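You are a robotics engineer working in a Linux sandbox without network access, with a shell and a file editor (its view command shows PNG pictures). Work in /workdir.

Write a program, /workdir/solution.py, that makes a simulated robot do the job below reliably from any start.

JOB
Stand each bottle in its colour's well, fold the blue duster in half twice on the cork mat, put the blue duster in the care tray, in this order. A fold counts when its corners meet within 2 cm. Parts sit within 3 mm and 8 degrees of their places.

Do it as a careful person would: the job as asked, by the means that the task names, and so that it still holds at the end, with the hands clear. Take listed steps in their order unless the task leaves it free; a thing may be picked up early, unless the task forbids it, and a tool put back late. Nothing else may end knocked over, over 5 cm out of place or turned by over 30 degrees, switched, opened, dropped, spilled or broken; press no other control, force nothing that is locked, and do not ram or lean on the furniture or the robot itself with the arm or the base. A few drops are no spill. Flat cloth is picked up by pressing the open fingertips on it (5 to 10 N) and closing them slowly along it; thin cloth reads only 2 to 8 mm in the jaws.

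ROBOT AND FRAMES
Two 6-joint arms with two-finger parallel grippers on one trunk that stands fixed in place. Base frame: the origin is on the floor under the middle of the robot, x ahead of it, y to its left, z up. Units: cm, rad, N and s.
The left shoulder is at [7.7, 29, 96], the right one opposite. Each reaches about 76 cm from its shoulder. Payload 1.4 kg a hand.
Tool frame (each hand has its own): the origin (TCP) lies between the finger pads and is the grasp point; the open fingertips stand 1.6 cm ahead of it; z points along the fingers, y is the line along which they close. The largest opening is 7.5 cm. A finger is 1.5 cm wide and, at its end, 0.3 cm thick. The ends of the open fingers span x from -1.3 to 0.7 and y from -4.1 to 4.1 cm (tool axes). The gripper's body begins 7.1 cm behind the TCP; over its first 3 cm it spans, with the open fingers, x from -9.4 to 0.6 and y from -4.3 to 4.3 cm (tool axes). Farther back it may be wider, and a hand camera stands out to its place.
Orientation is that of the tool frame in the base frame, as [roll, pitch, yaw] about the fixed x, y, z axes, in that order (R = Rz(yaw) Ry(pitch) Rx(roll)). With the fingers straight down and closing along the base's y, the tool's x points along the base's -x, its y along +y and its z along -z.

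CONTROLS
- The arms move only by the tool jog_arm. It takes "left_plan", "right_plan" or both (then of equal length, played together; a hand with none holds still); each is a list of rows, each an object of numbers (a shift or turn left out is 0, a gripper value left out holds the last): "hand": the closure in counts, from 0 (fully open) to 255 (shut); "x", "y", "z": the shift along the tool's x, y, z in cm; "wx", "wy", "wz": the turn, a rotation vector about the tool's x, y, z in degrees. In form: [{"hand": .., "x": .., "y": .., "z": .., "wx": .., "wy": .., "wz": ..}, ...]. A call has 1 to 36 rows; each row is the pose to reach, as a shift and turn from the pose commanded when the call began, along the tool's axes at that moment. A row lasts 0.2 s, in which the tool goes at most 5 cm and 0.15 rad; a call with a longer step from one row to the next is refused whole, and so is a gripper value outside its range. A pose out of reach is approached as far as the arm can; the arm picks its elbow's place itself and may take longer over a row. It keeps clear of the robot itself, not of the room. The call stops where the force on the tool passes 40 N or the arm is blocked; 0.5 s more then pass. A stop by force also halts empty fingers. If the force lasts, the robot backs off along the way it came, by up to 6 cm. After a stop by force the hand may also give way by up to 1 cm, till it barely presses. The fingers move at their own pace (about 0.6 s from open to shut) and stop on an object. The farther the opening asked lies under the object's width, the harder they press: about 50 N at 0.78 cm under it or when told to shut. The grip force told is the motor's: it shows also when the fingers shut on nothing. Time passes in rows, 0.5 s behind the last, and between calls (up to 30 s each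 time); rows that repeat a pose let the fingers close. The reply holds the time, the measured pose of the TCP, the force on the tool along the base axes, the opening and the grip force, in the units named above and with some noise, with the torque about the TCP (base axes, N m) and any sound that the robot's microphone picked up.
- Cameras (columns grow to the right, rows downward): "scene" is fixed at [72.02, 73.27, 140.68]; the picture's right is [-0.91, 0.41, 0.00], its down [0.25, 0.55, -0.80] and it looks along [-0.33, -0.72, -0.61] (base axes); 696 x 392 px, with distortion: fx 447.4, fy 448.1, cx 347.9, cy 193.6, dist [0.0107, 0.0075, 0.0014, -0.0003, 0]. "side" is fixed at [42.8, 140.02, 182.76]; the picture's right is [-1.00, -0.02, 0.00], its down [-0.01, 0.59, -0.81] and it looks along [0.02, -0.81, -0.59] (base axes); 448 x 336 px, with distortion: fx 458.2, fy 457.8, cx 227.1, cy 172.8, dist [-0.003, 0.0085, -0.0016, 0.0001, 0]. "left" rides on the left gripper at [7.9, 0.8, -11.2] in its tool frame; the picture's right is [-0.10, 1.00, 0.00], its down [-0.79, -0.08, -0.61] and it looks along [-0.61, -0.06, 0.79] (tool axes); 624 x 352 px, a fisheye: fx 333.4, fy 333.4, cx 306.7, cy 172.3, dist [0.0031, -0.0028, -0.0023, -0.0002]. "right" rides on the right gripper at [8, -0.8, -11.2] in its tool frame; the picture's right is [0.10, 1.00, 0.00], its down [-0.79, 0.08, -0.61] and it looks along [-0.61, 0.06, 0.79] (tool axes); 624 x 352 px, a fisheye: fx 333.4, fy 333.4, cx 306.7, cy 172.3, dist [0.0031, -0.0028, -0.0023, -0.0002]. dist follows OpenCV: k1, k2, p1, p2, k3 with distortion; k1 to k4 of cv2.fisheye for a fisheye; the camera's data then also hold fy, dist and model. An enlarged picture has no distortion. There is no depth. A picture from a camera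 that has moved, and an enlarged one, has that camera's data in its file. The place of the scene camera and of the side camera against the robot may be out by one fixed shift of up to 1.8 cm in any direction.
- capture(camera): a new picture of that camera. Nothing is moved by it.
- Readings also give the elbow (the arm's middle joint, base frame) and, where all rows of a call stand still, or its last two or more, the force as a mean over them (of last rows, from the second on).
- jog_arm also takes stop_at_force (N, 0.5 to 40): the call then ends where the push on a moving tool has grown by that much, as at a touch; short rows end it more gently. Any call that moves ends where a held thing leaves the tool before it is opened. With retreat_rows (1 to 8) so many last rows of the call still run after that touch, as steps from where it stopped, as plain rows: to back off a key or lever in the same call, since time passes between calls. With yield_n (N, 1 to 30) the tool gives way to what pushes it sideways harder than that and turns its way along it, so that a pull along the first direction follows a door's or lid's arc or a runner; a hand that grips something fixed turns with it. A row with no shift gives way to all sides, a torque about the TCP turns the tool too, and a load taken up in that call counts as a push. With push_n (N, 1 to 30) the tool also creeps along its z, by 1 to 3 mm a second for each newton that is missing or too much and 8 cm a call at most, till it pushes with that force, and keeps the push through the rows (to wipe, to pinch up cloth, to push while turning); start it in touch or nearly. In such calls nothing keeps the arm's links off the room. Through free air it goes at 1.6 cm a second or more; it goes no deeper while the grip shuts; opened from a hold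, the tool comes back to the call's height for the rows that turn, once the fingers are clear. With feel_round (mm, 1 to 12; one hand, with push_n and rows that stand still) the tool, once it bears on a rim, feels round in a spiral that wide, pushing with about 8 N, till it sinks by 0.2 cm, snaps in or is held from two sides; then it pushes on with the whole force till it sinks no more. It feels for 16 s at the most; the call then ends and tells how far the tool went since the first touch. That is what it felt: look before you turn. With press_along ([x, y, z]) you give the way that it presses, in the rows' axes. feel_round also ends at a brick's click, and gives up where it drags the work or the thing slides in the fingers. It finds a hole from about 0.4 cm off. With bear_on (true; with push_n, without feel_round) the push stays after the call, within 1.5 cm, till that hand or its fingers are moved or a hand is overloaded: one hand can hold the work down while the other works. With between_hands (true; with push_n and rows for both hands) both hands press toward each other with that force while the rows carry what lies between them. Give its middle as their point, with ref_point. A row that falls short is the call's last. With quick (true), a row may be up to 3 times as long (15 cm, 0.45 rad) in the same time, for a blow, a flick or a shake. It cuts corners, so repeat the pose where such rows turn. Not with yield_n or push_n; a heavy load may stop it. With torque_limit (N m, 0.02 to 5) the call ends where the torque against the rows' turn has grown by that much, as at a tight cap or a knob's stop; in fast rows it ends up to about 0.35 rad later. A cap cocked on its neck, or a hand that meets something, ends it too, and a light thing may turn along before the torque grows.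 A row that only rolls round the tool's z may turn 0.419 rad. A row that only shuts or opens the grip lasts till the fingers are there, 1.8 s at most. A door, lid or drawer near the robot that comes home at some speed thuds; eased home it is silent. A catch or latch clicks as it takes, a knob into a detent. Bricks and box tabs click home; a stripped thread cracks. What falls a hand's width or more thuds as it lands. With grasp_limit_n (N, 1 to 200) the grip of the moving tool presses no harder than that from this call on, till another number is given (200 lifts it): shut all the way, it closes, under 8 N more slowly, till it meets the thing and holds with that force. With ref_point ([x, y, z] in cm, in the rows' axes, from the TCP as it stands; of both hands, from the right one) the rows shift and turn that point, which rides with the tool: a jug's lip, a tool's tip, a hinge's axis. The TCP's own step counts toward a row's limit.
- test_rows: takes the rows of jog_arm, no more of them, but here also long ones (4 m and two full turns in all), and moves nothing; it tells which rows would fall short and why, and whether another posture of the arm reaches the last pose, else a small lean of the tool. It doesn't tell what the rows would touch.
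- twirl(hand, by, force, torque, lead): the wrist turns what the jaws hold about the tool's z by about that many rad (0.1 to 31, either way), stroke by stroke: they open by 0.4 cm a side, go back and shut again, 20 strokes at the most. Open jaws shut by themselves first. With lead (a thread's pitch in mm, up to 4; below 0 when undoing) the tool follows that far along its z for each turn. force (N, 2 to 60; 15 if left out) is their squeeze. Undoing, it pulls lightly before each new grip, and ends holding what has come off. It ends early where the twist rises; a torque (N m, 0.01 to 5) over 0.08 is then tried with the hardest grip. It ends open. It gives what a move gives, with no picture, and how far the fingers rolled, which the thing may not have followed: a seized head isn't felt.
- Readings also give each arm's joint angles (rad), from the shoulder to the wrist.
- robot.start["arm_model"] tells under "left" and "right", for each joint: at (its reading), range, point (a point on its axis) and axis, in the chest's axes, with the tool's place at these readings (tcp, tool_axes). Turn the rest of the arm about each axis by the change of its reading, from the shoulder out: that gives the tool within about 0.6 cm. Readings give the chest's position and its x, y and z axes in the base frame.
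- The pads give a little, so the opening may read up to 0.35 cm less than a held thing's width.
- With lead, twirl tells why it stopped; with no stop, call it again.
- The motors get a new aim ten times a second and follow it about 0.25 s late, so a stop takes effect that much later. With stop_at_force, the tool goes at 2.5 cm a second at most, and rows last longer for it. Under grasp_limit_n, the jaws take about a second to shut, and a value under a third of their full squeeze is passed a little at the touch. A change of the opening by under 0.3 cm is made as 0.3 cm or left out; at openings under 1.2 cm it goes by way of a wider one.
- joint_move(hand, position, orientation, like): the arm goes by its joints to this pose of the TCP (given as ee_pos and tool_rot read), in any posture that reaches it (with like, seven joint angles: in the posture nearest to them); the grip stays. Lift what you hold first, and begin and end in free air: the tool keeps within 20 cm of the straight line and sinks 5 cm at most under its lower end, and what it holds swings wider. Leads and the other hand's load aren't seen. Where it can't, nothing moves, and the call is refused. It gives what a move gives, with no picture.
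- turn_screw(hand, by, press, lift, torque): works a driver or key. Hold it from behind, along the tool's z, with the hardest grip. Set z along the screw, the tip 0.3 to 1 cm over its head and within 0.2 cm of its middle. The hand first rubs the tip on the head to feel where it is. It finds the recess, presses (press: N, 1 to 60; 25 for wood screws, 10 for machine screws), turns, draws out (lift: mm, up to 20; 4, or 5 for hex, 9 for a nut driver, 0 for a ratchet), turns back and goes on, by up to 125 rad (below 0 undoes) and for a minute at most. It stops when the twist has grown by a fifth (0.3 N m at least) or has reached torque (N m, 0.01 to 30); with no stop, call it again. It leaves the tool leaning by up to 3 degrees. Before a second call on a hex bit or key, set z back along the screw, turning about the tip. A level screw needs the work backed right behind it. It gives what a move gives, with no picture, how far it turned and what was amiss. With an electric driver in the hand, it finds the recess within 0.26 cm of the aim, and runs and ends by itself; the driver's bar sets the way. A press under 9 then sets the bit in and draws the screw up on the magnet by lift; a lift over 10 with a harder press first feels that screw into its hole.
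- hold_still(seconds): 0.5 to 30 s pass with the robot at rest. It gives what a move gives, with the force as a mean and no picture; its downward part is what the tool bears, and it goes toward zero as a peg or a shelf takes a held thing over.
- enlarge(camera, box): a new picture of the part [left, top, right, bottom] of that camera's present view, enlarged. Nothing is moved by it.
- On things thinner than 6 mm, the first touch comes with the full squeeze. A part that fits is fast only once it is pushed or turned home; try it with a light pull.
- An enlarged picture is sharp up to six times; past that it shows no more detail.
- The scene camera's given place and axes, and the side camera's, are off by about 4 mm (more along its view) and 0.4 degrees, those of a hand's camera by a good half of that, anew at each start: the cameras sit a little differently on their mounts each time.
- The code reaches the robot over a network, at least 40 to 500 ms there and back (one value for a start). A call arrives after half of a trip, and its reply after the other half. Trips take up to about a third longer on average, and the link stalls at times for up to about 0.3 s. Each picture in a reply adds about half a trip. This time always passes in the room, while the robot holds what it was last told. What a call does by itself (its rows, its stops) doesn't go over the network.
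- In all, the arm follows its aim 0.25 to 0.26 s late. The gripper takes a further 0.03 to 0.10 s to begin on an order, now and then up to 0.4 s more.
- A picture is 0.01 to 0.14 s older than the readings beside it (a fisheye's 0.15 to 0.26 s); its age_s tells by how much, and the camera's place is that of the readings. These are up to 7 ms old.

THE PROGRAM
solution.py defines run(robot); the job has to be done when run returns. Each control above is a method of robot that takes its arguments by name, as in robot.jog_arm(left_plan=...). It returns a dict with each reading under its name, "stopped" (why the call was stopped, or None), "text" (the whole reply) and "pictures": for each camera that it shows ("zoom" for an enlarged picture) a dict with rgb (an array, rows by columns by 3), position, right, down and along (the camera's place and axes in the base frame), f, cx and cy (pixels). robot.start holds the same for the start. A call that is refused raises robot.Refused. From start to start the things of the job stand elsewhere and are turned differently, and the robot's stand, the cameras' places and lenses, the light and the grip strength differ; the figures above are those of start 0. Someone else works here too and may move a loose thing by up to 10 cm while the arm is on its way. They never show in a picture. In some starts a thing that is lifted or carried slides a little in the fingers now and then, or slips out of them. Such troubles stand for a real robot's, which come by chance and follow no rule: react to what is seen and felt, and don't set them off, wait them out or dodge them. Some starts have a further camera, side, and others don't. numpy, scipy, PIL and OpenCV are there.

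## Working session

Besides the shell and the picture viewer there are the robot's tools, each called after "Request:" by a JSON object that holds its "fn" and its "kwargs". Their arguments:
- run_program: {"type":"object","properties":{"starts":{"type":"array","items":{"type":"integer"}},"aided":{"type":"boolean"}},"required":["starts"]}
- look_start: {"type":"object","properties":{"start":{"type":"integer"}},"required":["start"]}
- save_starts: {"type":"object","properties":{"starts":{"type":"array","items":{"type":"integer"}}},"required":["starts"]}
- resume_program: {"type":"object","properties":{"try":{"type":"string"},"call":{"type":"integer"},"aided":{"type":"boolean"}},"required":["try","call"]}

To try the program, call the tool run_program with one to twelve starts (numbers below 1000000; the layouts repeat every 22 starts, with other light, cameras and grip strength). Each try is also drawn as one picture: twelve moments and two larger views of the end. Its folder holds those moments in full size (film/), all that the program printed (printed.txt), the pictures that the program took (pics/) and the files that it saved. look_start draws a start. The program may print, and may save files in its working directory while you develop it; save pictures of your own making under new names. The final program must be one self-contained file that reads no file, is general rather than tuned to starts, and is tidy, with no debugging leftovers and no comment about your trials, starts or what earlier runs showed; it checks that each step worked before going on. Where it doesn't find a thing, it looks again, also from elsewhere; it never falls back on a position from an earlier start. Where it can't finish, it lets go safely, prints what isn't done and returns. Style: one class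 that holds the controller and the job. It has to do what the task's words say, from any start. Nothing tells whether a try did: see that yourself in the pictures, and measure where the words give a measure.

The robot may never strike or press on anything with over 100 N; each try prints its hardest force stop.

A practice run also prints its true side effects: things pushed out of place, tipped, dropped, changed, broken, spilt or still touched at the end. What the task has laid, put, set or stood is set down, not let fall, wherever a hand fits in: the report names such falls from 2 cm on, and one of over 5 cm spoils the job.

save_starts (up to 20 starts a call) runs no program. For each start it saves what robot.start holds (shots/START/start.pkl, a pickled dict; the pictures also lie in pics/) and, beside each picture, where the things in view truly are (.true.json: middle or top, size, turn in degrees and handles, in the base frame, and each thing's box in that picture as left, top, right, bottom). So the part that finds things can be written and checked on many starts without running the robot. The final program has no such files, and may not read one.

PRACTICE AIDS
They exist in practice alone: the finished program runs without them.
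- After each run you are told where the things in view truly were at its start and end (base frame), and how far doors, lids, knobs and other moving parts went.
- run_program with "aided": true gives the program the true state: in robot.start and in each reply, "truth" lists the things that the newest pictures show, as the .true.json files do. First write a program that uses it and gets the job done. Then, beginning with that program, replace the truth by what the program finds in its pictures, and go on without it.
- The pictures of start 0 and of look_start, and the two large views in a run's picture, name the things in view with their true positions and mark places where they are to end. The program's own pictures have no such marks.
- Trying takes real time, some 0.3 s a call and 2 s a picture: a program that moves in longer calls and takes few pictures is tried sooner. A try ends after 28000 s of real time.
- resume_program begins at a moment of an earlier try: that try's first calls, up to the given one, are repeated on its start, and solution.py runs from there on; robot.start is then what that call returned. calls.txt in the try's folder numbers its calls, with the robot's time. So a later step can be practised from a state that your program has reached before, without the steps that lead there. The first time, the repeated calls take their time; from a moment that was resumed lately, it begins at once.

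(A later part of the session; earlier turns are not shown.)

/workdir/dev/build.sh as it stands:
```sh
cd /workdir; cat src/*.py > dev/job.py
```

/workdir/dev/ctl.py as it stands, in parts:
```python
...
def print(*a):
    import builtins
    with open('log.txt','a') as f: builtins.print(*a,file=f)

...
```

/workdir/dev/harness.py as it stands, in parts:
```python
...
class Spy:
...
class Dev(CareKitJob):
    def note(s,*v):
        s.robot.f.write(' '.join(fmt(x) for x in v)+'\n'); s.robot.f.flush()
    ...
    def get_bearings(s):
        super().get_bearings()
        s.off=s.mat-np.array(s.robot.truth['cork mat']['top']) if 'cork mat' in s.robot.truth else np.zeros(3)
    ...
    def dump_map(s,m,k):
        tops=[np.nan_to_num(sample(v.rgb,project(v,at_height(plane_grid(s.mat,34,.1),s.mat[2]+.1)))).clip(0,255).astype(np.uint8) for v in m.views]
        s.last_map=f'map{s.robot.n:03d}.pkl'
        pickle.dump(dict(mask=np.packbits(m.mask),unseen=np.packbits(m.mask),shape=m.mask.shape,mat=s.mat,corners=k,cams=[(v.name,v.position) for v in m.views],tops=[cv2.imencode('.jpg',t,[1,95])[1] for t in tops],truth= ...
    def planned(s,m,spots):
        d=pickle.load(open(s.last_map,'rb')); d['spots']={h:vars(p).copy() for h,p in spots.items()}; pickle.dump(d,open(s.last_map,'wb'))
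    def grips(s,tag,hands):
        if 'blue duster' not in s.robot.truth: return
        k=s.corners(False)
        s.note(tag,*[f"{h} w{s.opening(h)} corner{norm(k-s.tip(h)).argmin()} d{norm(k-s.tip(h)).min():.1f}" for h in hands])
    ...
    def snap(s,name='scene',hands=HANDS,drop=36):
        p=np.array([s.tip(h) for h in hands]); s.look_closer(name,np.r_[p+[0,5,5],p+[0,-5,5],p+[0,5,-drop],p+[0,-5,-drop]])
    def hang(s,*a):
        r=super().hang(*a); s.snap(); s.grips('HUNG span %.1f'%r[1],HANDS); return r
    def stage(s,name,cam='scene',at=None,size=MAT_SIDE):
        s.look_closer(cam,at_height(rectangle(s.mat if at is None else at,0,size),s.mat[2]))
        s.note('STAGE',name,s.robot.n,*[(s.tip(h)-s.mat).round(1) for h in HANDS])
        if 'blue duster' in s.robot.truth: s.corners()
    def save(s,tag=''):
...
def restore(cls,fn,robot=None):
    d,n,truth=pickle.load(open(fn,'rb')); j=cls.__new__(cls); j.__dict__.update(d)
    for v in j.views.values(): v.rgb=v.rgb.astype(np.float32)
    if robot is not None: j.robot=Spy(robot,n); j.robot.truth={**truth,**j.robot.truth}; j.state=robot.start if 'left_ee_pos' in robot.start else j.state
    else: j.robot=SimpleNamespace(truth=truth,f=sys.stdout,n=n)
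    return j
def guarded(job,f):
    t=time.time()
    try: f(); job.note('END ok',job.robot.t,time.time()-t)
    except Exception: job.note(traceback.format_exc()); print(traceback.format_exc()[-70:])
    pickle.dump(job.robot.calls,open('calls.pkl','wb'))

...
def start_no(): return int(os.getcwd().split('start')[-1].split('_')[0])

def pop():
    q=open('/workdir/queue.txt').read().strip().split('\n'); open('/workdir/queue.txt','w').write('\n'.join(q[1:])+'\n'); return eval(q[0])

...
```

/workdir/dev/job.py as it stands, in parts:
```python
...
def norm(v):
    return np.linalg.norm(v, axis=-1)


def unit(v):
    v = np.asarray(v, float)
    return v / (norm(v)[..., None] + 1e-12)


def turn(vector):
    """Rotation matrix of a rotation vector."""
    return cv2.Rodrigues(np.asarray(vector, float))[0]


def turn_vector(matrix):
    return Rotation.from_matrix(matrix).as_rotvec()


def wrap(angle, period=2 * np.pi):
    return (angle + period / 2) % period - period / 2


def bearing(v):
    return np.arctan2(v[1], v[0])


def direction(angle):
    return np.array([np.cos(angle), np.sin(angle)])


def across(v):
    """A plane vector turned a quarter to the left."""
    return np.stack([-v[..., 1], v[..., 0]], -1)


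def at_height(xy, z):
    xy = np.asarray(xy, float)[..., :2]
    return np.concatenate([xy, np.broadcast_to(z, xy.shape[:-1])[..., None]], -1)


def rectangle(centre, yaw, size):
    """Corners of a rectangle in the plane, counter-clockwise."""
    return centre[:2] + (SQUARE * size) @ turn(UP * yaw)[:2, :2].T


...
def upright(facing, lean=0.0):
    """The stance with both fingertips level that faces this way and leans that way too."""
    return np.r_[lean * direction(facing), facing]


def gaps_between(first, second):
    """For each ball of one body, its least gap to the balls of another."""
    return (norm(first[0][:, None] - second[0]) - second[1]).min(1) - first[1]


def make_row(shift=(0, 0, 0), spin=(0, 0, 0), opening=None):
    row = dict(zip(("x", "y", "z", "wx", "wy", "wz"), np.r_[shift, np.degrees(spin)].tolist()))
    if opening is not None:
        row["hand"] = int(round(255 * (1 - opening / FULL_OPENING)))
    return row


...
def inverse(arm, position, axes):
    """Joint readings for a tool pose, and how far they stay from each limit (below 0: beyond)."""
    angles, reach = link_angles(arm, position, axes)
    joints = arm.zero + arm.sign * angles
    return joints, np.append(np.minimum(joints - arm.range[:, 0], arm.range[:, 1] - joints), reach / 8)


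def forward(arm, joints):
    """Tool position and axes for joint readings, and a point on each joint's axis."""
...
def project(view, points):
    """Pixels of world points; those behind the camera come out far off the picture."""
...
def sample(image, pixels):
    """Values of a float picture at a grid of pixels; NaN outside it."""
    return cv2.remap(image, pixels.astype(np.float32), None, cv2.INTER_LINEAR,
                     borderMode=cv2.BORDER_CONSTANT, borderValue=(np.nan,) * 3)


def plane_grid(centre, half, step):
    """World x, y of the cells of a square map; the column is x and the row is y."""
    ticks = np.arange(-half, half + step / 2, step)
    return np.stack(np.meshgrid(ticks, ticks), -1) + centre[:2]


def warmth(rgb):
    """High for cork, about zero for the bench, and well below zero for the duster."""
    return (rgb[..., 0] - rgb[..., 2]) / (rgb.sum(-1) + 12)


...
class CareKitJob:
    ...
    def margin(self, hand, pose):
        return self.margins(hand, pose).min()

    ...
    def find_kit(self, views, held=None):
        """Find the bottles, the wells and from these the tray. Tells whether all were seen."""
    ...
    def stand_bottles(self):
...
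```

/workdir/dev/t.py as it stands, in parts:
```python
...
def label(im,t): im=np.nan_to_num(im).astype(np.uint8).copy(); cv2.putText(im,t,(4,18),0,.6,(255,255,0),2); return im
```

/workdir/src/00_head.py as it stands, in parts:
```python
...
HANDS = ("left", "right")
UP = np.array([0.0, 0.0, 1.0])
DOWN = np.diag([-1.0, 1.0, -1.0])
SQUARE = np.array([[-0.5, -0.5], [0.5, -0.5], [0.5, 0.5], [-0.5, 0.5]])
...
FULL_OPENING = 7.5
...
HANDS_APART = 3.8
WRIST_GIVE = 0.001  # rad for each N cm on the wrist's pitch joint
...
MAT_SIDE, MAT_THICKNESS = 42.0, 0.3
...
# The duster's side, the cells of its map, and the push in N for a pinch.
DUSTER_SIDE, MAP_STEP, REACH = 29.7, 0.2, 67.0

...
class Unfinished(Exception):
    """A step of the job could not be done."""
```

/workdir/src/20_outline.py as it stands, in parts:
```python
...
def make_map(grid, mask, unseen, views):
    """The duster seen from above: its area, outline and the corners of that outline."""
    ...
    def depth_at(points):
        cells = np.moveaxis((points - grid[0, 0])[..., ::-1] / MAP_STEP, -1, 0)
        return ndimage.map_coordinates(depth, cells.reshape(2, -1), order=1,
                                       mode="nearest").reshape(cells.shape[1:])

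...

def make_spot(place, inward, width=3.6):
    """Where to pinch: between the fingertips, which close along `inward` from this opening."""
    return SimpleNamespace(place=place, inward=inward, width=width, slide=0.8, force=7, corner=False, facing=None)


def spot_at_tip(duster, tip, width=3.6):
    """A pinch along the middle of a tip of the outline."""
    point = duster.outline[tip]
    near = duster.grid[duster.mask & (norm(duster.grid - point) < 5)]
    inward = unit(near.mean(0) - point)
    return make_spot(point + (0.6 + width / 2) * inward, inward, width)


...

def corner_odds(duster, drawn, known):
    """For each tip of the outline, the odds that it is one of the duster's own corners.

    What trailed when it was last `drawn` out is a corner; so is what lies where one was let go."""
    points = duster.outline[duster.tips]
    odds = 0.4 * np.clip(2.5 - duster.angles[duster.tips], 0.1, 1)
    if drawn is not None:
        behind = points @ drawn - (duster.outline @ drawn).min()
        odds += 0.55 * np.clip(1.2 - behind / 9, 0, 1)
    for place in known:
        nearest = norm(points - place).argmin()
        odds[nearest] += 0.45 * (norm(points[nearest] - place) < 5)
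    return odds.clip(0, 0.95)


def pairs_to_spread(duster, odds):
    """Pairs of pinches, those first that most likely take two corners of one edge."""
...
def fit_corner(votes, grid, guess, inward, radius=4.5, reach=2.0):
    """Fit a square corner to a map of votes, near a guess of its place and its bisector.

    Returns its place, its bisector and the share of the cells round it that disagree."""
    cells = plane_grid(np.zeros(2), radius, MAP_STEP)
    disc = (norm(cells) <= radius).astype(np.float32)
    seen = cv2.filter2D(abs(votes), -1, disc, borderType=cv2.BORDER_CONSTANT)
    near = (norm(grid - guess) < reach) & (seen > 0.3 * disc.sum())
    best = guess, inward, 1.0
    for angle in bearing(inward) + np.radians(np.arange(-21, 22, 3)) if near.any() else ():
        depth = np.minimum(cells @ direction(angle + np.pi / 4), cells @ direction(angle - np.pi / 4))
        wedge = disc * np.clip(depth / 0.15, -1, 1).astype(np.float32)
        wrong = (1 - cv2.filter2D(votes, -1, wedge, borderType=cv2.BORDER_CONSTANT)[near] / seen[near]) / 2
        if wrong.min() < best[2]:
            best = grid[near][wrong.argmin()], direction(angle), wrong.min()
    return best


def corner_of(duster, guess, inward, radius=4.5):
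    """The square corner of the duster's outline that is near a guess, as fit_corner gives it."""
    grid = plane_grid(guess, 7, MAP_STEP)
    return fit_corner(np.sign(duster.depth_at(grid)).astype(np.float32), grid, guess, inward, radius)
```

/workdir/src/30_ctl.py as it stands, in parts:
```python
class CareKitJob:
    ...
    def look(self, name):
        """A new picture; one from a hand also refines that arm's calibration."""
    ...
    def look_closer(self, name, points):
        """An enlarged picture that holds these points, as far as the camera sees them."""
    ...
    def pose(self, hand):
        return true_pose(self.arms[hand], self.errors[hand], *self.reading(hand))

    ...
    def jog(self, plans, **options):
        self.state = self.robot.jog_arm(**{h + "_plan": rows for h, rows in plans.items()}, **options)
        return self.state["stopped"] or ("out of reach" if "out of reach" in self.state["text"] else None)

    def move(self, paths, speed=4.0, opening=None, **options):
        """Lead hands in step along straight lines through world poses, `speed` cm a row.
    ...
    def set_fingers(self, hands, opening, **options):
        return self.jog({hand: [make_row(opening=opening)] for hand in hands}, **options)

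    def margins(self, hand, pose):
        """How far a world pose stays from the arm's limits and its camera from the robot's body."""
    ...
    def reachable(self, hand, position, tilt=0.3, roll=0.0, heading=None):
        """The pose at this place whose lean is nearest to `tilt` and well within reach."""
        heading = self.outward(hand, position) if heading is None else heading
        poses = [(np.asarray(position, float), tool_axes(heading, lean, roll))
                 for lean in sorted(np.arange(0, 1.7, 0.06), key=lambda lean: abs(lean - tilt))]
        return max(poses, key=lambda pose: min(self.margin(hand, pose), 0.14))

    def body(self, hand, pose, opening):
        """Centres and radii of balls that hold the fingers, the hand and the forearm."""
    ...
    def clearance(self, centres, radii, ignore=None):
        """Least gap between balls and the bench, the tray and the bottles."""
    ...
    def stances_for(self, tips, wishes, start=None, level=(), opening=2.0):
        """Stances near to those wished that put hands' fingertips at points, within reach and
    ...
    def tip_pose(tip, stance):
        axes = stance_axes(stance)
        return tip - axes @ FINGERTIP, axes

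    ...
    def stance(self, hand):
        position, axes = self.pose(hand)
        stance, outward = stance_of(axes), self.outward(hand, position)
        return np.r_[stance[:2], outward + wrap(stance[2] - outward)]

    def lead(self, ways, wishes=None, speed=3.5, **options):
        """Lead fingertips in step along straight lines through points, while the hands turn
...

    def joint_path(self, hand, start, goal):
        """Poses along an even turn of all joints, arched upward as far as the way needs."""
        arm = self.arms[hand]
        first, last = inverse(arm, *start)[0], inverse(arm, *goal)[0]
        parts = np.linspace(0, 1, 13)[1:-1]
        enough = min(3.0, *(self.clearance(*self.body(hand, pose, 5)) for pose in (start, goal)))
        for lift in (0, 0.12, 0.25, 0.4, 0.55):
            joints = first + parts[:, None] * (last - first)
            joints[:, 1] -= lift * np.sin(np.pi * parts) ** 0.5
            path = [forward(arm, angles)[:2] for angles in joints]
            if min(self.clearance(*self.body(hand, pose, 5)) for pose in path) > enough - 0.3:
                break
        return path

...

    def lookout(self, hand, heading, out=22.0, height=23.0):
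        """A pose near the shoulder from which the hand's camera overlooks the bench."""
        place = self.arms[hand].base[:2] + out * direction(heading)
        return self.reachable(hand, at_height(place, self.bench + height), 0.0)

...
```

```bash
cd /workdir; python - <<'E'
s=open('src/20_outline.py').read()
s=s.replace('''def make_spot(place, inward, width=3.6):
    """Where to pinch: between the fingertips, which close along `inward` from this opening."""
    return SimpleNamespace(place=place, inward=inward, width=width, slide=0.8, force=7, corner=False, facing=None)
''','''def make_spot(place, inward, width=3.6, slide=0.8):
    """Where to pinch: between the fingertips, which close along `inward` from this opening."""
    return SimpleNamespace(place=place, inward=inward, width=width, slide=slide, force=7, corner=False, facing=None)


def scoop(rim, inward, bite, width):
    """A pinch at the rim: one finger holds the cloth down, the other comes from the bare mat."""
    return make_spot(rim + (bite - width / 2) * inward, inward, width, 1.0)
''')
s+='''

def clean_edge(duster):
    """The left and right corner of a whole, flat edge that faces the robot, or None."""
    corners = [corner_of(duster, duster.outline[tip], spot_at_tip(duster, tip).inward)
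               for tip in duster.tips]
    for left, right in itertools.permutations(corners, 2):
        edge, wrong = left.place - right.place, max(left.wrong, right.wrong)
        ahead = -across(unit(edge))
        askew = max(abs(wrap(bearing(corner.inward) - bearing(ahead) + side * np.pi / 4))
                    for corner, side in ((left, 1), (right, -1)))
        if (ahead[0] > 0.7 and askew < 0.26 and wrong < 0.035
                and DUSTER_SIDE - 3.4 + 60 * wrong < norm(edge) < DUSTER_SIDE + 1):
            return {"left": left, "right": right}
    return None


def box_of(duster):
    """The rectangle round the duster: its near right corner, its sides' ways and their lengths."""
    angle = wrap(np.radians(cv2.minAreaRect(duster.outline.astype(np.float32))[2]), np.pi / 2)
    ways = np.array([direction(angle), across(direction(angle))])
    low, high = np.percentile(duster.outline @ ways.T, [8, 92], axis=0)
    return SimpleNamespace(corner=low @ ways, ahead=ways[0], left=ways[1], size=high - low,
                           filled=duster.area / np.prod(high - low))
'''
s=s.replace('''    best = guess, inward, 1.0
''','''    best = SimpleNamespace(place=guess, inward=inward, wrong=1.0)
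''').replace('''        if wrong.min() < best[2]:
            best = grid[near][wrong.argmin()], direction(angle), wrong.min()
''','''        if wrong.min() < best.wrong:
            best = SimpleNamespace(place=grid[near][wrong.argmin()], inward=direction(angle),
                                   wrong=wrong.min())
''')
s=s.replace('''def corner_odds(duster, drawn, known):''','''def corner_odds(duster, known):''').replace('''What trailed when it was last `drawn` out is a corner; so is what lies where one was let go."""''','''Once it has been drawn out, what trailed is a corner; so is what lies where one was let go."""''').replace('''    if drawn is not None:
        behind = points @ drawn - (duster.outline @ drawn).min()
        odds += 0.55 * np.clip(1.2 - behind / 9, 0, 1)
    for place in known:''','''    if known is not None:
        odds += 0.55 * np.clip(1.2 - (points[:, 0] - duster.outline[:, 0].min()) / 9, 0, 1)
    for place in known or ():''')
open('src/20_outline.py','w').write(s)

s=open('src/30_ctl.py').read()
i,k=s.index('    def joint_path'),s.index('    def lookout')
s=s[:i]+'''    def joint_path(self, hand, goal, pace):
        """Poses along a turn of all joints, arched upward as far as the way needs. With a `pace`
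        under 1 the wrist rolls early, over 1 late."""
        def room(pose):
            return min(self.clearance(*self.body(hand, pose, 5)), 3 + 8 * self.margins(hand, pose)[-2:].min())

        arm, start = self.arms[hand], self.pose(hand)
        first, last = inverse(arm, *start)[0], inverse(arm, *goal)[0]
        parts = np.linspace(0, 1, 13)[1:-1]
        enough, paths = min(3.0, room(start), room(goal)) - 0.3, []
        for lift in (0, 0.12, 0.25, 0.4, 0.55):
            joints = first + parts[:, None] ** np.r_[[1] * 5, pace] * (last - first)
            joints[:, 1] -= lift * np.sin(np.pi * parts) ** 0.5
            path = [forward(arm, angles)[:2] for angles in joints]
            paths.append((min(map(room, path)), path))
            if paths[-1][0] > enough:
                break
        return max(paths, key=lambda option: option[0])[1] + [goal]

    def travel(self, goals, opening=None):
        """Move hands through free air to these poses, past each other."""
        options = []
        for pace in (1, 0.3, 3):
            paths = {hand: self.joint_path(hand, goal, pace) for hand, goal in goals.items()}
            gaps = [gaps_between(*(self.body(h, paths[h][k] if h in paths else self.pose(h), 5)
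                                   for h in HANDS)).min() for k in range(12)]
            options.append((min(gaps), pace, paths))
            if min(gaps) > min(HANDS_APART, gaps[0], gaps[-1]) - 0.3:
                break
        _, pace, paths = max(options, key=lambda option: option[0])
        length = max(norm(self.pose(h)[0] - goal[0]) + 30 * norm(turn_vector(self.pose(h)[1].T @ goal[1]))
                     for h, goal in goals.items())
        every = 2 if length > 60 or pace != 1 else 3 if length > 20 else 6
        return self.move({hand: path[every - 1::every] for hand, path in paths.items()},
                         speed=4.8, opening=opening)

'''+s[k:]
open('src/30_ctl.py','w').write(s)
E
cat > src/50_duster.py <<'E'
    # ------------------------------------------------------------ seeing the duster

    def duster_votes(self, view, grid):
        """For cells on the mat's plane: 1 where a view shows the duster, -1 where it shows none."""
        rgb = np.nan_to_num(sample(view.rgb, project(view, at_height(grid, self.mat[2] + 0.1))))
        warm, light = warmth(rgb), rgb.sum(-1)
        inside = MAT_SIDE / 2 - abs((grid - self.mat[:2]) @ turn(UP * self.mat_yaw)[:2, :2]).max(-1)
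        bare = np.where(inside > 0.3, warm > 0.06, (warm > -0.07) & (light > 220) & (light < 560))
        return (warm < -0.08).astype(np.float32) - bare

    def look_at_duster(self, hands=("left",)):
        """Map the duster from the fixed cameras and these hands' cameras."""
        grid = plane_grid(self.duster_place, 34, MAP_STEP)
        around = at_height(rectangle(self.duster_place, 0, 50), self.mat[2])
        views = [self.look_closer(name, around) for name in self.fixed]
        views += [self.look(hand) for hand in hands]
        votes = np.array([self.duster_votes(view, grid) for view in views])
        mask = ndimage.binary_opening((votes.max(0) > 0) & (votes.min(0) >= 0), iterations=2)
        parts, count = ndimage.label(mask)
        if count == 0:
            return None
        mask = ndimage.binary_fill_holes(parts == 1 + np.bincount(parts[mask])[1:].argmax())
        return make_map(grid, mask, ~votes.any(0), views)

    def overlook(self, hand, point):
        """A pose from which a hand's camera sees the place past its own fingers."""
        base = self.arms[hand].base[:2]
        place = base + unit(point - base) * np.clip(norm(point - base) - 19, 20, 42)
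        place[1] = min(place[1], -8) if hand == "right" else max(place[1], 12)
        return self.reachable(hand, at_height(place, self.mat[2] + 29), 0.2)

    def survey_duster(self):
        """Stand back and map the duster; look from elsewhere too where a part is hidden."""
        for attempt, hands in enumerate((("left",), ("left",), HANDS)):
            self.travel({hand: self.overlook(hand, self.duster_place) if hand in hands
                         else self.lookout(hand, 0.1) for hand in HANDS}, FULL_OPENING)
            duster = self.look_at_duster(hands)
            if duster is not None:
                self.duster_place = duster.middle
                if duster.hidden < 3 or attempt == 2:
                    return duster
        raise Unfinished("the duster was not found")

    def shift_seen(self, hand, duster, point):
        """How far a hand's camera sees the duster's outline near a point off the map's, or None
        if it isn't there any more."""
        reach, half = 6, 25
        votes = self.duster_votes(self.look(hand), plane_grid(point, half * MAP_STEP, MAP_STEP))
        mapped = duster.depth_at(plane_grid(point, (half + reach) * MAP_STEP, MAP_STEP)) > 0
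        match = cv2.matchTemplate(2 * mapped.astype(np.float32) - 1, votes, cv2.TM_CCORR)
        match /= abs(votes).sum() + 1
        shifts = -plane_grid(np.zeros(2), reach * MAP_STEP, MAP_STEP)
        best = (match - 0.01 * norm(shifts) ** 2).argmax()
        self.note("seen", hand, shifts.reshape(-1, 2)[best], match.flat[best], match[reach, reach])
        there = mapped[reach:-reach, reach:-reach]
        if match.flat[best] > 0.9:
            return shifts.reshape(-1, 2)[best]
        return np.zeros(2) if (votes[there] < 0).mean() < 0.2 else None

    def sight_corner(self, hand, guess, inward, reach):
        """A corner of the duster as this hand's camera sees it."""
        grid = plane_grid(guess, reach + 4, MAP_STEP)
        corner = fit_corner(self.duster_votes(self.look(hand), grid), grid, guess, inward, 3.5, reach)
        self.note("SIGHT", hand, corner.place - self.mat[:2], corner.place - guess, np.degrees(wrap(bearing(corner.inward) - bearing(inward))), "%.3f" % corner.wrong)
        return corner

    # ------------------------------------------------------------ pinching the duster

    def on_mat(self, place, height=0.0):
        return at_height(place, self.mat[2] + height)

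    def pinch_stances(self, spots, holding=()):
        """The stances in which hands pinch at their spots, and what these lack. A hand that is
        `holding` the duster keeps its fingertips in place and leans to make room."""
        tips = {hand: self.tip(hand) for hand in holding}
        wishes = {hand: self.stance(hand) for hand in holding}
        for hand, spot in spots.items():
            outward = self.outward(hand, spot.place)
            facing = outward + wrap(bearing(spot.inward) + np.pi / 2 - outward, np.pi)
            tips[hand] = self.on_mat(spot.place + direction(outward), -0.5)
            wishes[hand] = upright(facing if spot.facing is None else spot.facing)
        return self.stances_for(tips, wishes, level=spots, opening=4)

    def best_hands(self, *spots):
        """Which hand should take which spot, or None if they can't."""
        options = [dict(zip(hands, spots)) for hands in itertools.permutations(HANDS, len(spots))]
        if len(spots) == 2:
            options = [o for o in options if unit(o["left"].place - o["right"].place)[1] > -0.45]
        costs = []
        for option in options:
            stances, lack = self.pinch_stances(option)
            costs.append(np.inf if lack > 0.5 else max(norm(s[:2]) for s in stances.values()))
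        self.note("hands", [list(o) for o in options], costs)
        return options[np.argmin(costs)] if min(costs) < 1.1 else None

    def reach_over(self, spots, stances, height=7.0):
        tips = {hand: self.on_mat(spot.place, height) for hand, spot in spots.items()}
        stances = self.stances_for(tips, stances, stances)[0]
        return self.travel({hand: self.tip_pose(tips[hand], stances[hand]) for hand in spots},
                           max(spot.width for spot in spots.values()))

    def press(self, hand, spot):
        """Bear on the duster and shut the fingers, with the outer one doing the sliding.

        The wrist is turned against the give that the push causes in it."""
        (position, axes), tip, arm = self.pose(hand), self.tip(hand), self.arms[hand]
        wrist = forward(arm, inverse(arm, position, axes)[0])[2][3]
        hinge = at_height(across(direction(self.outward(hand, wrist))), 0)
        spin = -WRIST_GIVE * spot.force * (np.cross(tip - wrist, UP) @ hinge) * hinge
        swing, down = np.cross(spin, position - wrist), (self.mat[2] - 0.8 - tip[2]) * UP
        closing = unit(axes[:2, 1])
        slide = at_height(closing * np.sign(closing @ spot.inward), 0) * spot.slide / 2
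        rows = [make_row((down * sunk + swing * braced) @ axes, spin * braced @ axes, spot.width)
                for sunk, braced in ((0.4, 0), (0.7, 0.1), (1, 0.5), (1, 1), (1, 1))]
        for opening in np.linspace(spot.width, 0, int(spot.width / 0.55) + 1)[1:]:
            rows.append(make_row((down + swing + slide * (spot.width - opening)) @ axes,
                                 spin @ axes, opening))
        self.jog({hand: rows}, push_n=spot.force, press_along=(-UP @ axes).tolist(), grasp_limit_n=200)
        self.set_fingers([hand], 0)
        return swing, spin

    def ease_up(self, braces, height):
        """Take back the push and the wrists' turn of a pinch, and lift by about this height."""
        plans = {}
        for hand, (swing, spin) in braces.items():
            axes = self.pose(hand)[1]
            plans[hand] = [make_row(part * ((height + 2) * UP - swing) @ axes, -part * spin @ axes)
                           for part in (0.33, 0.67, 1)]
        self.jog(plans)

    def pinch(self, spots, duster, lift=2.5, holding=()):
        """Pinch the duster at a spot for each hand and lift it a little. Tells whether all hold it."""
        stances = self.pinch_stances(spots, holding)[0]
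        for hand in holding:
            self.move({hand: [self.tip_pose(self.tip(hand), stances[hand])]})
        self.reach_over(spots, stances)
        for hand, spot in spots.items():
            shift = self.shift_seen(hand, duster, spot.place)
            if shift is None or norm(self.tip(hand)[:2] - spot.place) > 4:
                return False
            spot.place = spot.place + shift
        for height in (2.0, 0.9):
            self.move({hand: [self.tip_pose(self.on_mat(spot.place, height), stances[hand])]
                       for hand, spot in spots.items()}, speed=2.5)
        if any(norm(self.tip(hand) - self.on_mat(spot.place)) > 3.5 for hand, spot in spots.items()):
            return False
        braces = {}
        for hand, spot in spots.items():
            self.note("tip off", hand, self.tip(hand) - self.on_mat(spot.place), self.stance(hand))
            braces[hand] = self.press(hand, spot)
            self.note("pressed", hand, self.tip(hand) - self.on_mat(spot.place + spot.inward * spot.width / 2))
        self.ease_up(braces, lift)
        self.note("lifted", *[self.opening(hand) for hand in spots], *[self.tip(h) - self.on_mat(p.place + p.inward * p.width / 2) for h, p in spots.items()])
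        return self.holds_duster(*spots)

    def holds_duster(self, *hands):
        return all(0.06 < self.opening(hand) < 2.5 for hand in hands)

    def sweep(self, lanes, way, path, wishes, speed=2.5):
        """Lead fingertips side by side along a way, through distances from their lanes' starts
        and heights over the mat."""
        return self.lead({hand: [self.on_mat(start + distance * way, height) for distance, height in path]
                          for hand, start in lanes.items()}, wishes, speed)

    def release(self, wipes, opening=2.5):
        """Open hands, stroke the tips that they held flat by these shifts, and lift them clear."""
        stances = {hand: self.stance(hand) for hand in wipes}
        self.set_fingers(wipes, opening)
        self.lead({hand: [self.tip(hand) + at_height(wipe, 0), self.tip(hand) + at_height(1.2 * wipe, 6)]
                   for hand, wipe in wipes.items()}, stances, speed=2.5)

    def let_go(self):
        """Set down what the hands may hold of the duster, open them and lift them clear."""
        for hand in filter(self.holds_duster, HANDS):
            self.lead({hand: [self.on_mat(self.tip(hand), min(self.tip(hand)[2] - self.mat[2], 1.5))]})
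        if low := [hand for hand in HANDS if self.tip(hand)[2] < self.mat[2] + 6]:
            self.release(dict.fromkeys(low, np.zeros(2)), 4.5)

E
cat > src/60_fold.py <<'E'
    # ------------------------------------------------------------ opening and folding the duster

    def work_place(self):
        """Where the open duster's near right corner belongs: on the mat, with all in reach."""
        corner = rectangle(self.mat, self.mat_yaw, MAT_SIDE - 2.6)[0]
        return np.array([max(corner[0], self.arms["right"].base[0] + 28), corner[1]])

    def hang(self, wishes):
        """Lift the duster clear of the mat, square it to the robot and pull it taut.

        Returns the span between the hands."""
        tips = np.array([self.tip(hand) for hand in wishes])
        first, half = tips.mean(0), (tips[0] - tips[-1]) * [0.5, 0.5, 0]
        last = self.on_mat(self.work_place() + [-7, DUSTER_SIDE / 2], DUSTER_SIDE + 3.5)
        spin = UP * wrap(np.pi / 2 - bearing(half))
        self.lead({hand: [first + (last - first) * [part ** 2, part, np.sin(part * np.pi / 2)]
                          + side * turn(spin * part) @ half for part in (0.25, 0.5, 0.75, 1)]
                   for hand, side in zip(wishes, (1, -1))}, wishes)
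        if self.holds_duster(*HANDS):
            half = np.array([0, 0.7 * DUSTER_SIDE, 0])
            self.lead({"left": [last + half], "right": [last - half]}, wishes, stop_at_force=6)
        tips = np.array([self.tip(hand) for hand in wishes])
        return norm(tips[0] - tips[-1])

    def draw_out(self, wishes):
        """Hang the duster up and draw it out over the mat, away from the robot.

        Returns the starts of the hands' lanes, at the duster's near edge."""
        span = self.hang(wishes) - 0.7
        right = self.work_place() + [0, np.clip((DUSTER_SIDE - span) / 2, 1.5, 4)]
        lanes = {"left": right + [0, max(span, 10)], "right": right}
        lanes = {hand: lanes[hand] for hand in wishes}
        self.sweep(lanes, AHEAD, [(-5, 29), (3, 23), (DRAWN_OUT - 5, 5), (DRAWN_OUT, 3)], wishes, 3.5)
        self.duster_place = self.work_place() + DUSTER_SIDE / 2
        return lanes

    def lay_down(self, lanes, wishes):
        """Set the held edge down at the lanes' far ends. Returns where each hand let go of it."""
        self.sweep(lanes, AHEAD, [(DRAWN_OUT + 0.5, 1.5)], wishes)
        places = {hand: self.tip(hand)[:2] for hand in lanes if self.holds_duster(hand)}
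        self.release(dict.fromkeys(lanes, 2 * AHEAD), 4.5)
        return places

    def spread(self, duster, known, one_handed):
        """Take the duster by its likeliest corners and lay it out. Returns where corners were let go."""
        odds = corner_odds(duster, known)
        self.note("odds", odds, (duster.outline[duster.tips] - self.mat[:2]).round().tolist())
        singles = [[spot_at_tip(duster, tip)] for tip in duster.tips[np.argsort(-odds)]]
        pairs = itertools.islice(pairs_to_spread(duster, odds), 0 if one_handed else 4)
        for option in itertools.chain(pairs, singles, [[make_spot(duster.middle, AHEAD)]]):
            if spots := self.best_hands(*option):
                break
        else:
            raise Unfinished("the duster is out of reach")
        self.planned(duster, spots)
        self.pinch(spots, duster)
        wishes = {hand: upright(0) for hand in HANDS if self.holds_duster(hand)}
        if not wishes:
            return known
        if len(wishes) < len(spots):
            self.travel({hand: self.lookout(hand, 0.1) for hand in HANDS if hand not in wishes})
        places = self.lay_down(self.draw_out(wishes), wishes)
        return [place for hand, place in places.items() if spots[hand].corner]

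    def fold_in_half(self, duster, corners):
        """Hang the duster by two corners, draw it out, and bring them back onto the other two.

        Tells whether it came to that."""
        spots = {hand: scoop(corner.place, corner.inward, 3.25, 4.2) for hand, corner in corners.items()}
        wishes = {"left": upright(np.pi / 4), "right": upright(-np.pi / 4)}
        for hand, side in zip(HANDS, (1, -1)):
            spots[hand].facing = bearing(spots[hand].inward) + side * np.pi / 2
        self.planned(duster, spots)
        if not self.pinch(spots, duster):
            return False
        lanes = self.draw_out(wishes)
        span = norm(lanes["left"] - lanes["right"])
        self.stage("drawn")
        if self.holds_duster(*HANDS) and abs(span - CORNERS_APART) < 1.5:
            self.sweep(lanes, AHEAD, [(21.5, 8), (17, 12.5), (12.5, 9.5), (7.5, 5.5)], wishes)
            under = {hand: self.sight_corner(hand, lanes[hand] + [0, side * 1.8],
                                             unit([1, -side]), 4.0) for hand, side in zip(HANDS, (1, -1))}
            self.stage("hover")
            edge = under["left"].place - under["right"].place
            if (self.holds_duster(*HANDS) and abs(norm(edge) - DUSTER_SIDE + 0.5) < 1.6
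                    and max(corner.wrong for corner in under.values()) < 0.06):
                along, middle = unit(edge), under["right"].place + edge / 2
                ahead = -across(along)
                lanes = {"left": middle + along * span / 2, "right": middle - along * span / 2}
                wishes = {hand: wish + [0, 0, bearing(ahead)] for hand, wish in wishes.items()}
                for point in self.v["place1"]:
                    self.sweep(lanes, ahead, [point], wishes, 1.5)
                self.stage("placed")
                self.release({"left": self.v["wipe1"] * unit(along - ahead), "right": self.v["wipe1"] * unit(-along - ahead)}, self.v["open1"])
                self.duster_place = middle + ahead * DUSTER_SIDE / 4
                return True
            self.sweep(lanes, AHEAD, [(12.5, 9.5), (17, 12.5), (21.5, 8), (DRAWN_OUT, 3)], wishes)
        self.lay_down(lanes, wishes)
        return False

    def fold_strip(self, duster, box):
        """Take the halved duster by its right end and bring that onto the left end."""
        right = corner_of(duster, box.corner, unit(box.ahead + box.left)).place
        left = corner_of(duster, box.corner + box.size[1] * box.left, unit(box.ahead - box.left)).place
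        ahead, facing = box.ahead, bearing(box.ahead)
        spine = box.corner + (box.size[0] - 2) * ahead
        spots = {"right": scoop(right, unit(ahead + box.left), 3.7, 5), "left": scoop(spine, box.left, 3.1, 5)}
        spots["right"].facing, spots["left"].facing = facing - np.pi / 4, facing
        self.planned(duster, spots)
        if not (self.pinch({"right": spots["right"]}, duster, 1.5)
                and self.pinch({"left": spots["left"]}, duster, 1.5, holding=["right"])):
            return
        offsets = {"left": (spine - right) @ ahead + 0.7, "right": 2.3}
        wishes = dict.fromkeys(HANDS, np.r_[-0.5 * box.left, facing])

        def carry(path, stances):
            self.sweep({"left": left + offsets["left"] * ahead + 0.7 * -box.left,
                        "right": left + offsets["right"] * ahead}, -box.left, path, stances)

        carry([(21.5, 8), (17, 13)], {hand: (wishes[hand] + self.stance(hand)) / 2 for hand in HANDS})
        self.stage("apex")
        carry([(12.5, 9.5), (8.0, 5.7)], wishes)
        seen = self.sight_corner("right", left, unit(ahead - box.left), 2.0)
        self.stage("hover2")
        if seen.wrong < 0.06:
            left = seen.place
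        carry([self.v["place2"]], wishes)
        self.stage("placed2")
        self.release(dict.fromkeys(HANDS, 4.5 * box.left))
        self.duster_place = left + (ahead - box.left) * DUSTER_SIDE / 4

    def stow(self, duster, box):
        """Take the folded duster by its last crease and draw it over the rim into the tray."""
        crease = box.corner + box.ahead * box.size[0] / 2
        spot = scoop(crease, box.left, 3.2, 5)
        spot.facing = bearing(box.ahead)
        if self.v["grip3"] == "ridge":
            spot = make_spot(crease + 1.0 * box.left, box.ahead, 6, 0)
            spot.facing = bearing(box.left)
        self.planned(duster, {"right": spot})
        if not self.pinch({"right": spot}, duster, 1.5):
            return
        start = self.tip("right")[:2]
        self.sweep({"right": start}, -box.left, [(3, 3), (9, 6)], {"right": self.stance("right")})
        self.find_kit([self.look(name) for name in self.fixed])
        self.stage("lifted3")
        way = -across(direction(self.tray.yaw))
        wishes = {"right": upright(self.tray.yaw + (self.v["grip3"] == "ridge") * np.pi / 2)}
        self.sweep({"right": self.tray.bed}, way, [(-12, 6)], wishes)
        self.sweep({"right": self.tray.bed}, way, [(-7.5, 5), (-4, 2.6), (self.v["end3"], 2.2)], wishes)
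        self.duster_place = self.tray.bed
        self.stage("in3")
        self.release({"right": self.v["wipe3"] * way}, 3.0 if self.v["grip3"] == "scoop" else 6)
        self.stage("done3")
        return True

    def fold_and_stow_duster(self):
        folds, known, rounds = 0, None, 0
        for _ in range(self.rounds):
            self.let_go()
            duster = self.survey_duster()
            box = box_of(duster)
            self.note("BOX", folds, box.corner - self.mat[:2], np.degrees(bearing(box.ahead)), box.size, box.filled)
            if folds == 2 and abs(box.size - HALF_SIDE).max() < 2:
                self.save()
                if self.stow(duster, box):
                    return
            elif folds and abs(box.size - [HALF_SIDE, DUSTER_SIDE - 0.5]).max() < 2:
                self.save()
                self.fold_strip(duster, box)
                folds = 2
            elif duster.area > 0.55 * DUSTER_SIDE ** 2 and (corners := clean_edge(duster)):
                self.save()
                folds, known, rounds = int(self.fold_in_half(duster, corners)), [], 0
            else:
                folds, rounds = 0, rounds + 1
                known = self.spread(duster, known, rounds % 5 == 0)
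        raise Unfinished("the duster could not be folded and put in the tray")
E
python - <<'E'
s=open('/workdir/src/00_head.py').read()
s=s.replace('''DOWN = np.diag''','''AHEAD = np.array([1.0, 0.0])
DOWN = np.diag''').replace('''DUSTER_SIDE, MAP_STEP, REACH = 29.7, 0.2, 67.0''','''DUSTER_SIDE, HALF_SIDE, MAP_STEP = 29.7, 14.4, 0.2
DRAWN_OUT, CORNERS_APART = 26.2, 26.0''')
open('/workdir/src/00_head.py','w').write(s)
s=open('/workdir/dev/harness.py').read()
s=s.replace("plane_grid(s.mat,34,.1)","plane_grid(m.grid[170,170],34,.1)").replace("mat=s.mat,corners=k","mat=np.r_[m.grid[170,170],s.mat[2]],corners=k")
s=s.replace("""r=super().hang(*a); s.snap(); s.grips('HUNG span %.1f'%r[1],HANDS); return r""","""r=super().hang(*a); s.grips('HUNG span %.1f'%r,a[0]); return r""")
s=s.replace("""s.look_closer(cam,at_height(rectangle(s.mat if at is None else at,0,size),s.mat[2]))""","""at=s.tray.bed if name in('in3','done3') else at
        s.look_closer(cam,at_height(rectangle(s.mat if at is None else at,0,size),s.mat[2]))""")
open('/workdir/dev/harness.py','w').write(s)
E
sh dev/build.sh; python -c "import sys; sys.path.insert(0,'dev'); import harness"; cat runs/018_start4/solution.py; grep -n "body" runs/018_start13/log.txt | head; cat runs/018_start13/printed.txt | tail -5
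```

```text
import sys; sys.path.insert(0,'/workdir/dev')
from harness import *
def run(robot):
    j=Dev(Spy(robot)); st=start_no(); j.rounds=7
    def f():
        j.get_bearings(); j.stand_bottles(); j.save()
        for _ in range(2):
            duster,spots=j.open_duster(); j.save()
            if j.fold_once(duster,spots): break
        for r in range(3):
            m=j.survey_duster(); j.save()
            k=j.corners(False); order=np.argsort(-k[:,1]); spots={}; idx={}
            along=unit(k[order[:2],:2].mean(0)-k[order[2:],:2].mean(0)); e=-across(along)
            for h,side,ii,v in (('left',1,order[:2],(st+r)%5),('right',-1,order[2:],(st+r+2)%5)):
                N=k[ii[np.argmin(k[ii,2])],:2]; n=-side*along; u=unit(e+n)
                sp=[make_spot(N+1.2*e+2.2*n,n,3.6),make_spot(N+1.5*e+1.5*n,n,5),make_spot(N+2*u,u,6),make_spot(N+7*e+1.3*n,e,5),make_spot(N+7*e+1.5*n,n,5)][v]
                if v==3: sp.slide,sp.force=0,10
                spots[h]=sp; idx[h]=(ii,v)
            j.planned(m,spots)
            j.holds_duster=lambda h:True
            j.pinch(spots,m); del j.holds_duster
            hd={h:j.heading(h) for h in HANDS}
            j.lead({h:[j.tip(h)+4*UP] for h in HANDS},hd); j.stage('lifted'); k=j.corners(False)
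            for h in HANDS: j.note('EXP',h,'variant',idx[h][1],'w',j.opening(h),'z',k[idx[h][0],2]-j.mat[2],'gap',norm(np.diff(k[idx[h][0]],axis=0)))
            j.put_down(HANDS,True)
        j.survey_duster()
    guarded(j,f)
 not be laid open")
job.Unfinished: the duster could not be laid open
```

```bash
cd /workdir; ls runs/018_start4/ck*; cat > dev/mock.py <<'E'
"""Dry run of the duster steps on an ideal robot, with synthetic maps."""
from harness import *
import glob
class Fake:
    def __init__(s,st): s.st=dict(st); s.f=open('/tmp/mock.log','w'); s.n=0; s.truth={}; s.t=0; s.calls=[]
    def jog_arm(s,**k):
        s.n+=1; rows=0
        for h in HANDS:
            if h+'_plan' in k:
                P=k[h+'_plan']; rows=len(P); r=P[-1]; R=Rotation.from_euler('xyz',s.st[h+'_tool_rot']).as_matrix()
                d=np.array([r['x'],r['y'],r['z']])
                if 'stop_at_force' in k: d=d*0.11
                s.st[h+'_ee_pos']=(np.array(s.st[h+'_ee_pos'])+R@d).tolist()
                s.st[h+'_tool_rot']=Rotation.from_matrix(R@turn(np.radians([r['wx'],r['wy'],r['wz']]))).as_euler('xyz').tolist()
                if 'hand' in r: s.st[h+'_gripper_width']=max(.2,7.5*(1-r['hand']/255))
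        s.t+=.2*rows+.7; s.st=dict(s.st,stopped=None,text=''); return s.st
class M(Dev):
    def look(s,n): return s.views[n]
    def look_closer(s,n,p): return s.views[n]
    def shift_seen(s,*a): return np.zeros(2)
    def save(s): pass
    def planned(s,*a): pass
    def find_kit(s,*a): return True
    def stage(s,n,*a,**k): print('  ',n,round(s.robot.t),*[(s.tip(h)-s.mat).round(1) for h in HANDS],*[np.degrees(s.stance(h)).round() for h in HANDS])
    def move(s,paths,**k):
        w=min(s.margin(h,p) for h in paths for p in paths[h]); n=len(next(iter(paths.values())))
        g=min(gaps_between(*(s.body(h,paths[h][i] if h in paths else s.pose(h),2) for h in HANDS)).min() for i in range(n))
        if w<0.04 or g<3.2: print('     tight: margin %.2f gap %.1f'%(w,g),[f.name for f in traceback.extract_stack()[-5:-1]])
        return super().move(paths,**k)
    def sight_corner(s,h,guess,inward,reach): return SimpleNamespace(place=guess,inward=inward,wrong=0.01)
    def look_at_duster(s,hands):
        g=plane_grid(s.duster_place,34,.2); w=s.work_place(); c,size=s.script.pop(0); l=g-w-c
        mask=((l>0)&(l<size)).all(-1); return make_map(g,mask,mask&False,[])
def dry(v,ck='018_start4',shift=(0,0)):
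    j=restore(M,sorted(glob.glob(f'/workdir/runs/{ck}/ck*'),key=lambda f:int(f.split('ck')[-1][:-4]))[0]); j.robot=Fake(j.state); j.v=v; j.rounds=6
    j.script=[((8,8),(12,15)),((0,0),(26,29.2)),((0,0),(14.4,29.3)),((0,15),(14.4,14.3)),((-6,-26),(14.4,14.3))]
    t=time.time(); j.fold_and_stow_duster(); print('sim',j.robot.t,'cpu',time.time()-t)
E
cat > solution.py <<'E'
import sys; sys.path.insert(0,'/workdir/dev')
from harness import *
def variant(st):
    v=dict(place1=[(3.3,2.8)],wipe1=4.0,open1=2.5,place2=(3.3,3.2),grip3='scoop',end3=5.5,wipe3=2.0)
    if st%2: v.update(place1=[(2.6,2.2),(2.4,1.0)],wipe1=0.,open1=4.5)
    if st%4>=2: v.update(grip3='ridge',end3=7.5,wipe3=0.)
    return v
def run(robot):
    j=Dev(Spy(robot)); st=start_no(); j.rounds=9; j.v=variant(st); j.note('VARIANT',j.v)
    def f():
        j.get_bearings()
        try: j.stand_bottles()
        except Unfinished as e: j.note('BOTTLES',str(e)); return
        j.fold_and_stow_duster()
    guarded(j,f)
E
cd dev; python -c "
import sys; sys.path.insert(0,'/workdir')
from mock import *; from solution import variant
dry(variant(0)); dry(variant(3),'018_start20'); dry(variant(2),'018_start21')"
```

```text
runs/018_start4/ck153.pkl
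runs/018_start4/ck183.pkl
runs/018_start4/ck203.pkl
runs/018_start4/ck223.pkl
runs/018_start4/ck73.pkl
   drawn 58 [6.5 8.2 3. ] [  6.5 -17.8   3. ] [19.  1. 47.] [ 33.  15. -51.]
   hover 61 [-12.2   8.2   5.5] [-12.2 -17.8   5.5] [ 1.  0. 45.] [  2.   1. -45.]
   placed 62 [-16.4   8.2   2.8] [-16.4 -17.8   2.8] [ 0. -0. 45.] [  0.   0. -45.]
   apex 93 [-6.8 -7.9 13. ] [-17.4  -7.2  13. ] [ -1. -23. -20.] [ 15.   6. -38.]
   hover2 95 [-6.8  1.1  5.7] [-17.4   1.8   5.7] [ -0. -29.  -0.] [29. 17. -9.]
   placed2 97 [-6.8  5.8  3.2] [-17.4   6.5   3.2] [  0. -29.   0.] [ 33.  26. -11.]
   lifted3 117 [-31.    5.1  27.4] [-13.2 -10.6   6. ] [10. -2. -8.] [38. 11. 16.]
   in3 121 [-31.    5.1  27.4] [ -9.  -48.    2.2] [10. -2. -8.] [ 0. -0. -0.]
   done3 124 [-31.    5.1  27.4] [ -9.  -50.4   8.2] [10. -2. -8.] [ 0. -0. -0.]
sim 123.80000000000003 cpu 4.2665276527404785
   drawn 57 [18.2  8.1  3. ] [ 18.2 -17.8   3. ] [16. -2. 47.] [ 22.   7. -49.]
   hover 60 [-0.5  8.1  5.5] [ -0.5 -17.8   5.5] [ 0. -0. 45.] [  0.  -0. -45.]
   placed 62 [-5.6  8.1  1. ] [ -5.6 -17.8   1. ] [ 0. -0. 45.] [  0.  -0. -45.]
   apex 93 [ 4.9 -8.  13. ] [-5.7 -7.3 13. ] [  4. -27. -23.] [ 20.   1. -39.]
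   hover2 95 [4.9 1.  5.7] [-5.7  1.7  5.7] [ -7. -39.  -7.] [ 19.  -2. -17.]
   placed2 96 [4.9 5.7 3.2] [-5.7  6.4  3.2] [ -2. -36.  -5.] [ 20.   8. -10.]
   lifted3 116 [-17.5   9.8  27.4] [ -0.8 -12.6   6. ] [ 16.  -7. -24.] [ 0. 16. 89.]
   in3 121 [-17.5   9.8  27.4] [ -8.9 -50.1   2.2] [ 16.  -7. -24.] [ 0. -0. 90.]
   done3 123 [-17.5   9.8  27.4] [ -8.9 -50.1   8.2] [ 16.  -7. -24.] [ 0. -0. 90.]
sim 123.10000000000002 cpu 4.233858108520508
   drawn 58 [6.6 8.  3. ] [  6.6 -17.9   3. ] [23. -4. 48.] [ 24.   6. -49.]
   hover 61 [-12.1   8.    5.5] [-12.1 -17.9   5.5] [ 0.  0. 45.] [ -0.   0. -45.]
   placed 62 [-16.3   8.    2.8] [-16.3 -17.9   2.8] [ 0.  0. 45.] [ -0.   0. -45.]
   apex 93 [-6.7 -8.  13. ] [-17.3  -7.3  13. ] [  8. -32. -27.] [ 28.  -7. -33.]
   hover2 95 [-6.7  1.   5.7] [-17.3   1.7   5.7] [ -6. -41. -17.] [ 18.  -7. -13.]
   placed2 96 [-6.7  5.7  3.2] [-17.3   6.4   3.2] [ -2. -41.  -7.] [ 17.   3. -10.]
   lifted3 115 [-28.9  11.1  27.4] [-12.5 -12.7   6. ] [  9.  -5. -28.] [ 0. 11. 89.]
   in3 120 [-28.9  11.1  27.4] [ -8.6 -50.1   2.2] [  9.  -5. -28.] [ 0. -0. 91.]
   done3 123 [-28.9  11.1  27.4] [ -8.6 -50.1   8.2] [  9.  -5. -28.] [ 0. -0. 91.]
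sim 122.80000000000001 cpu 3.7164249420166016
```

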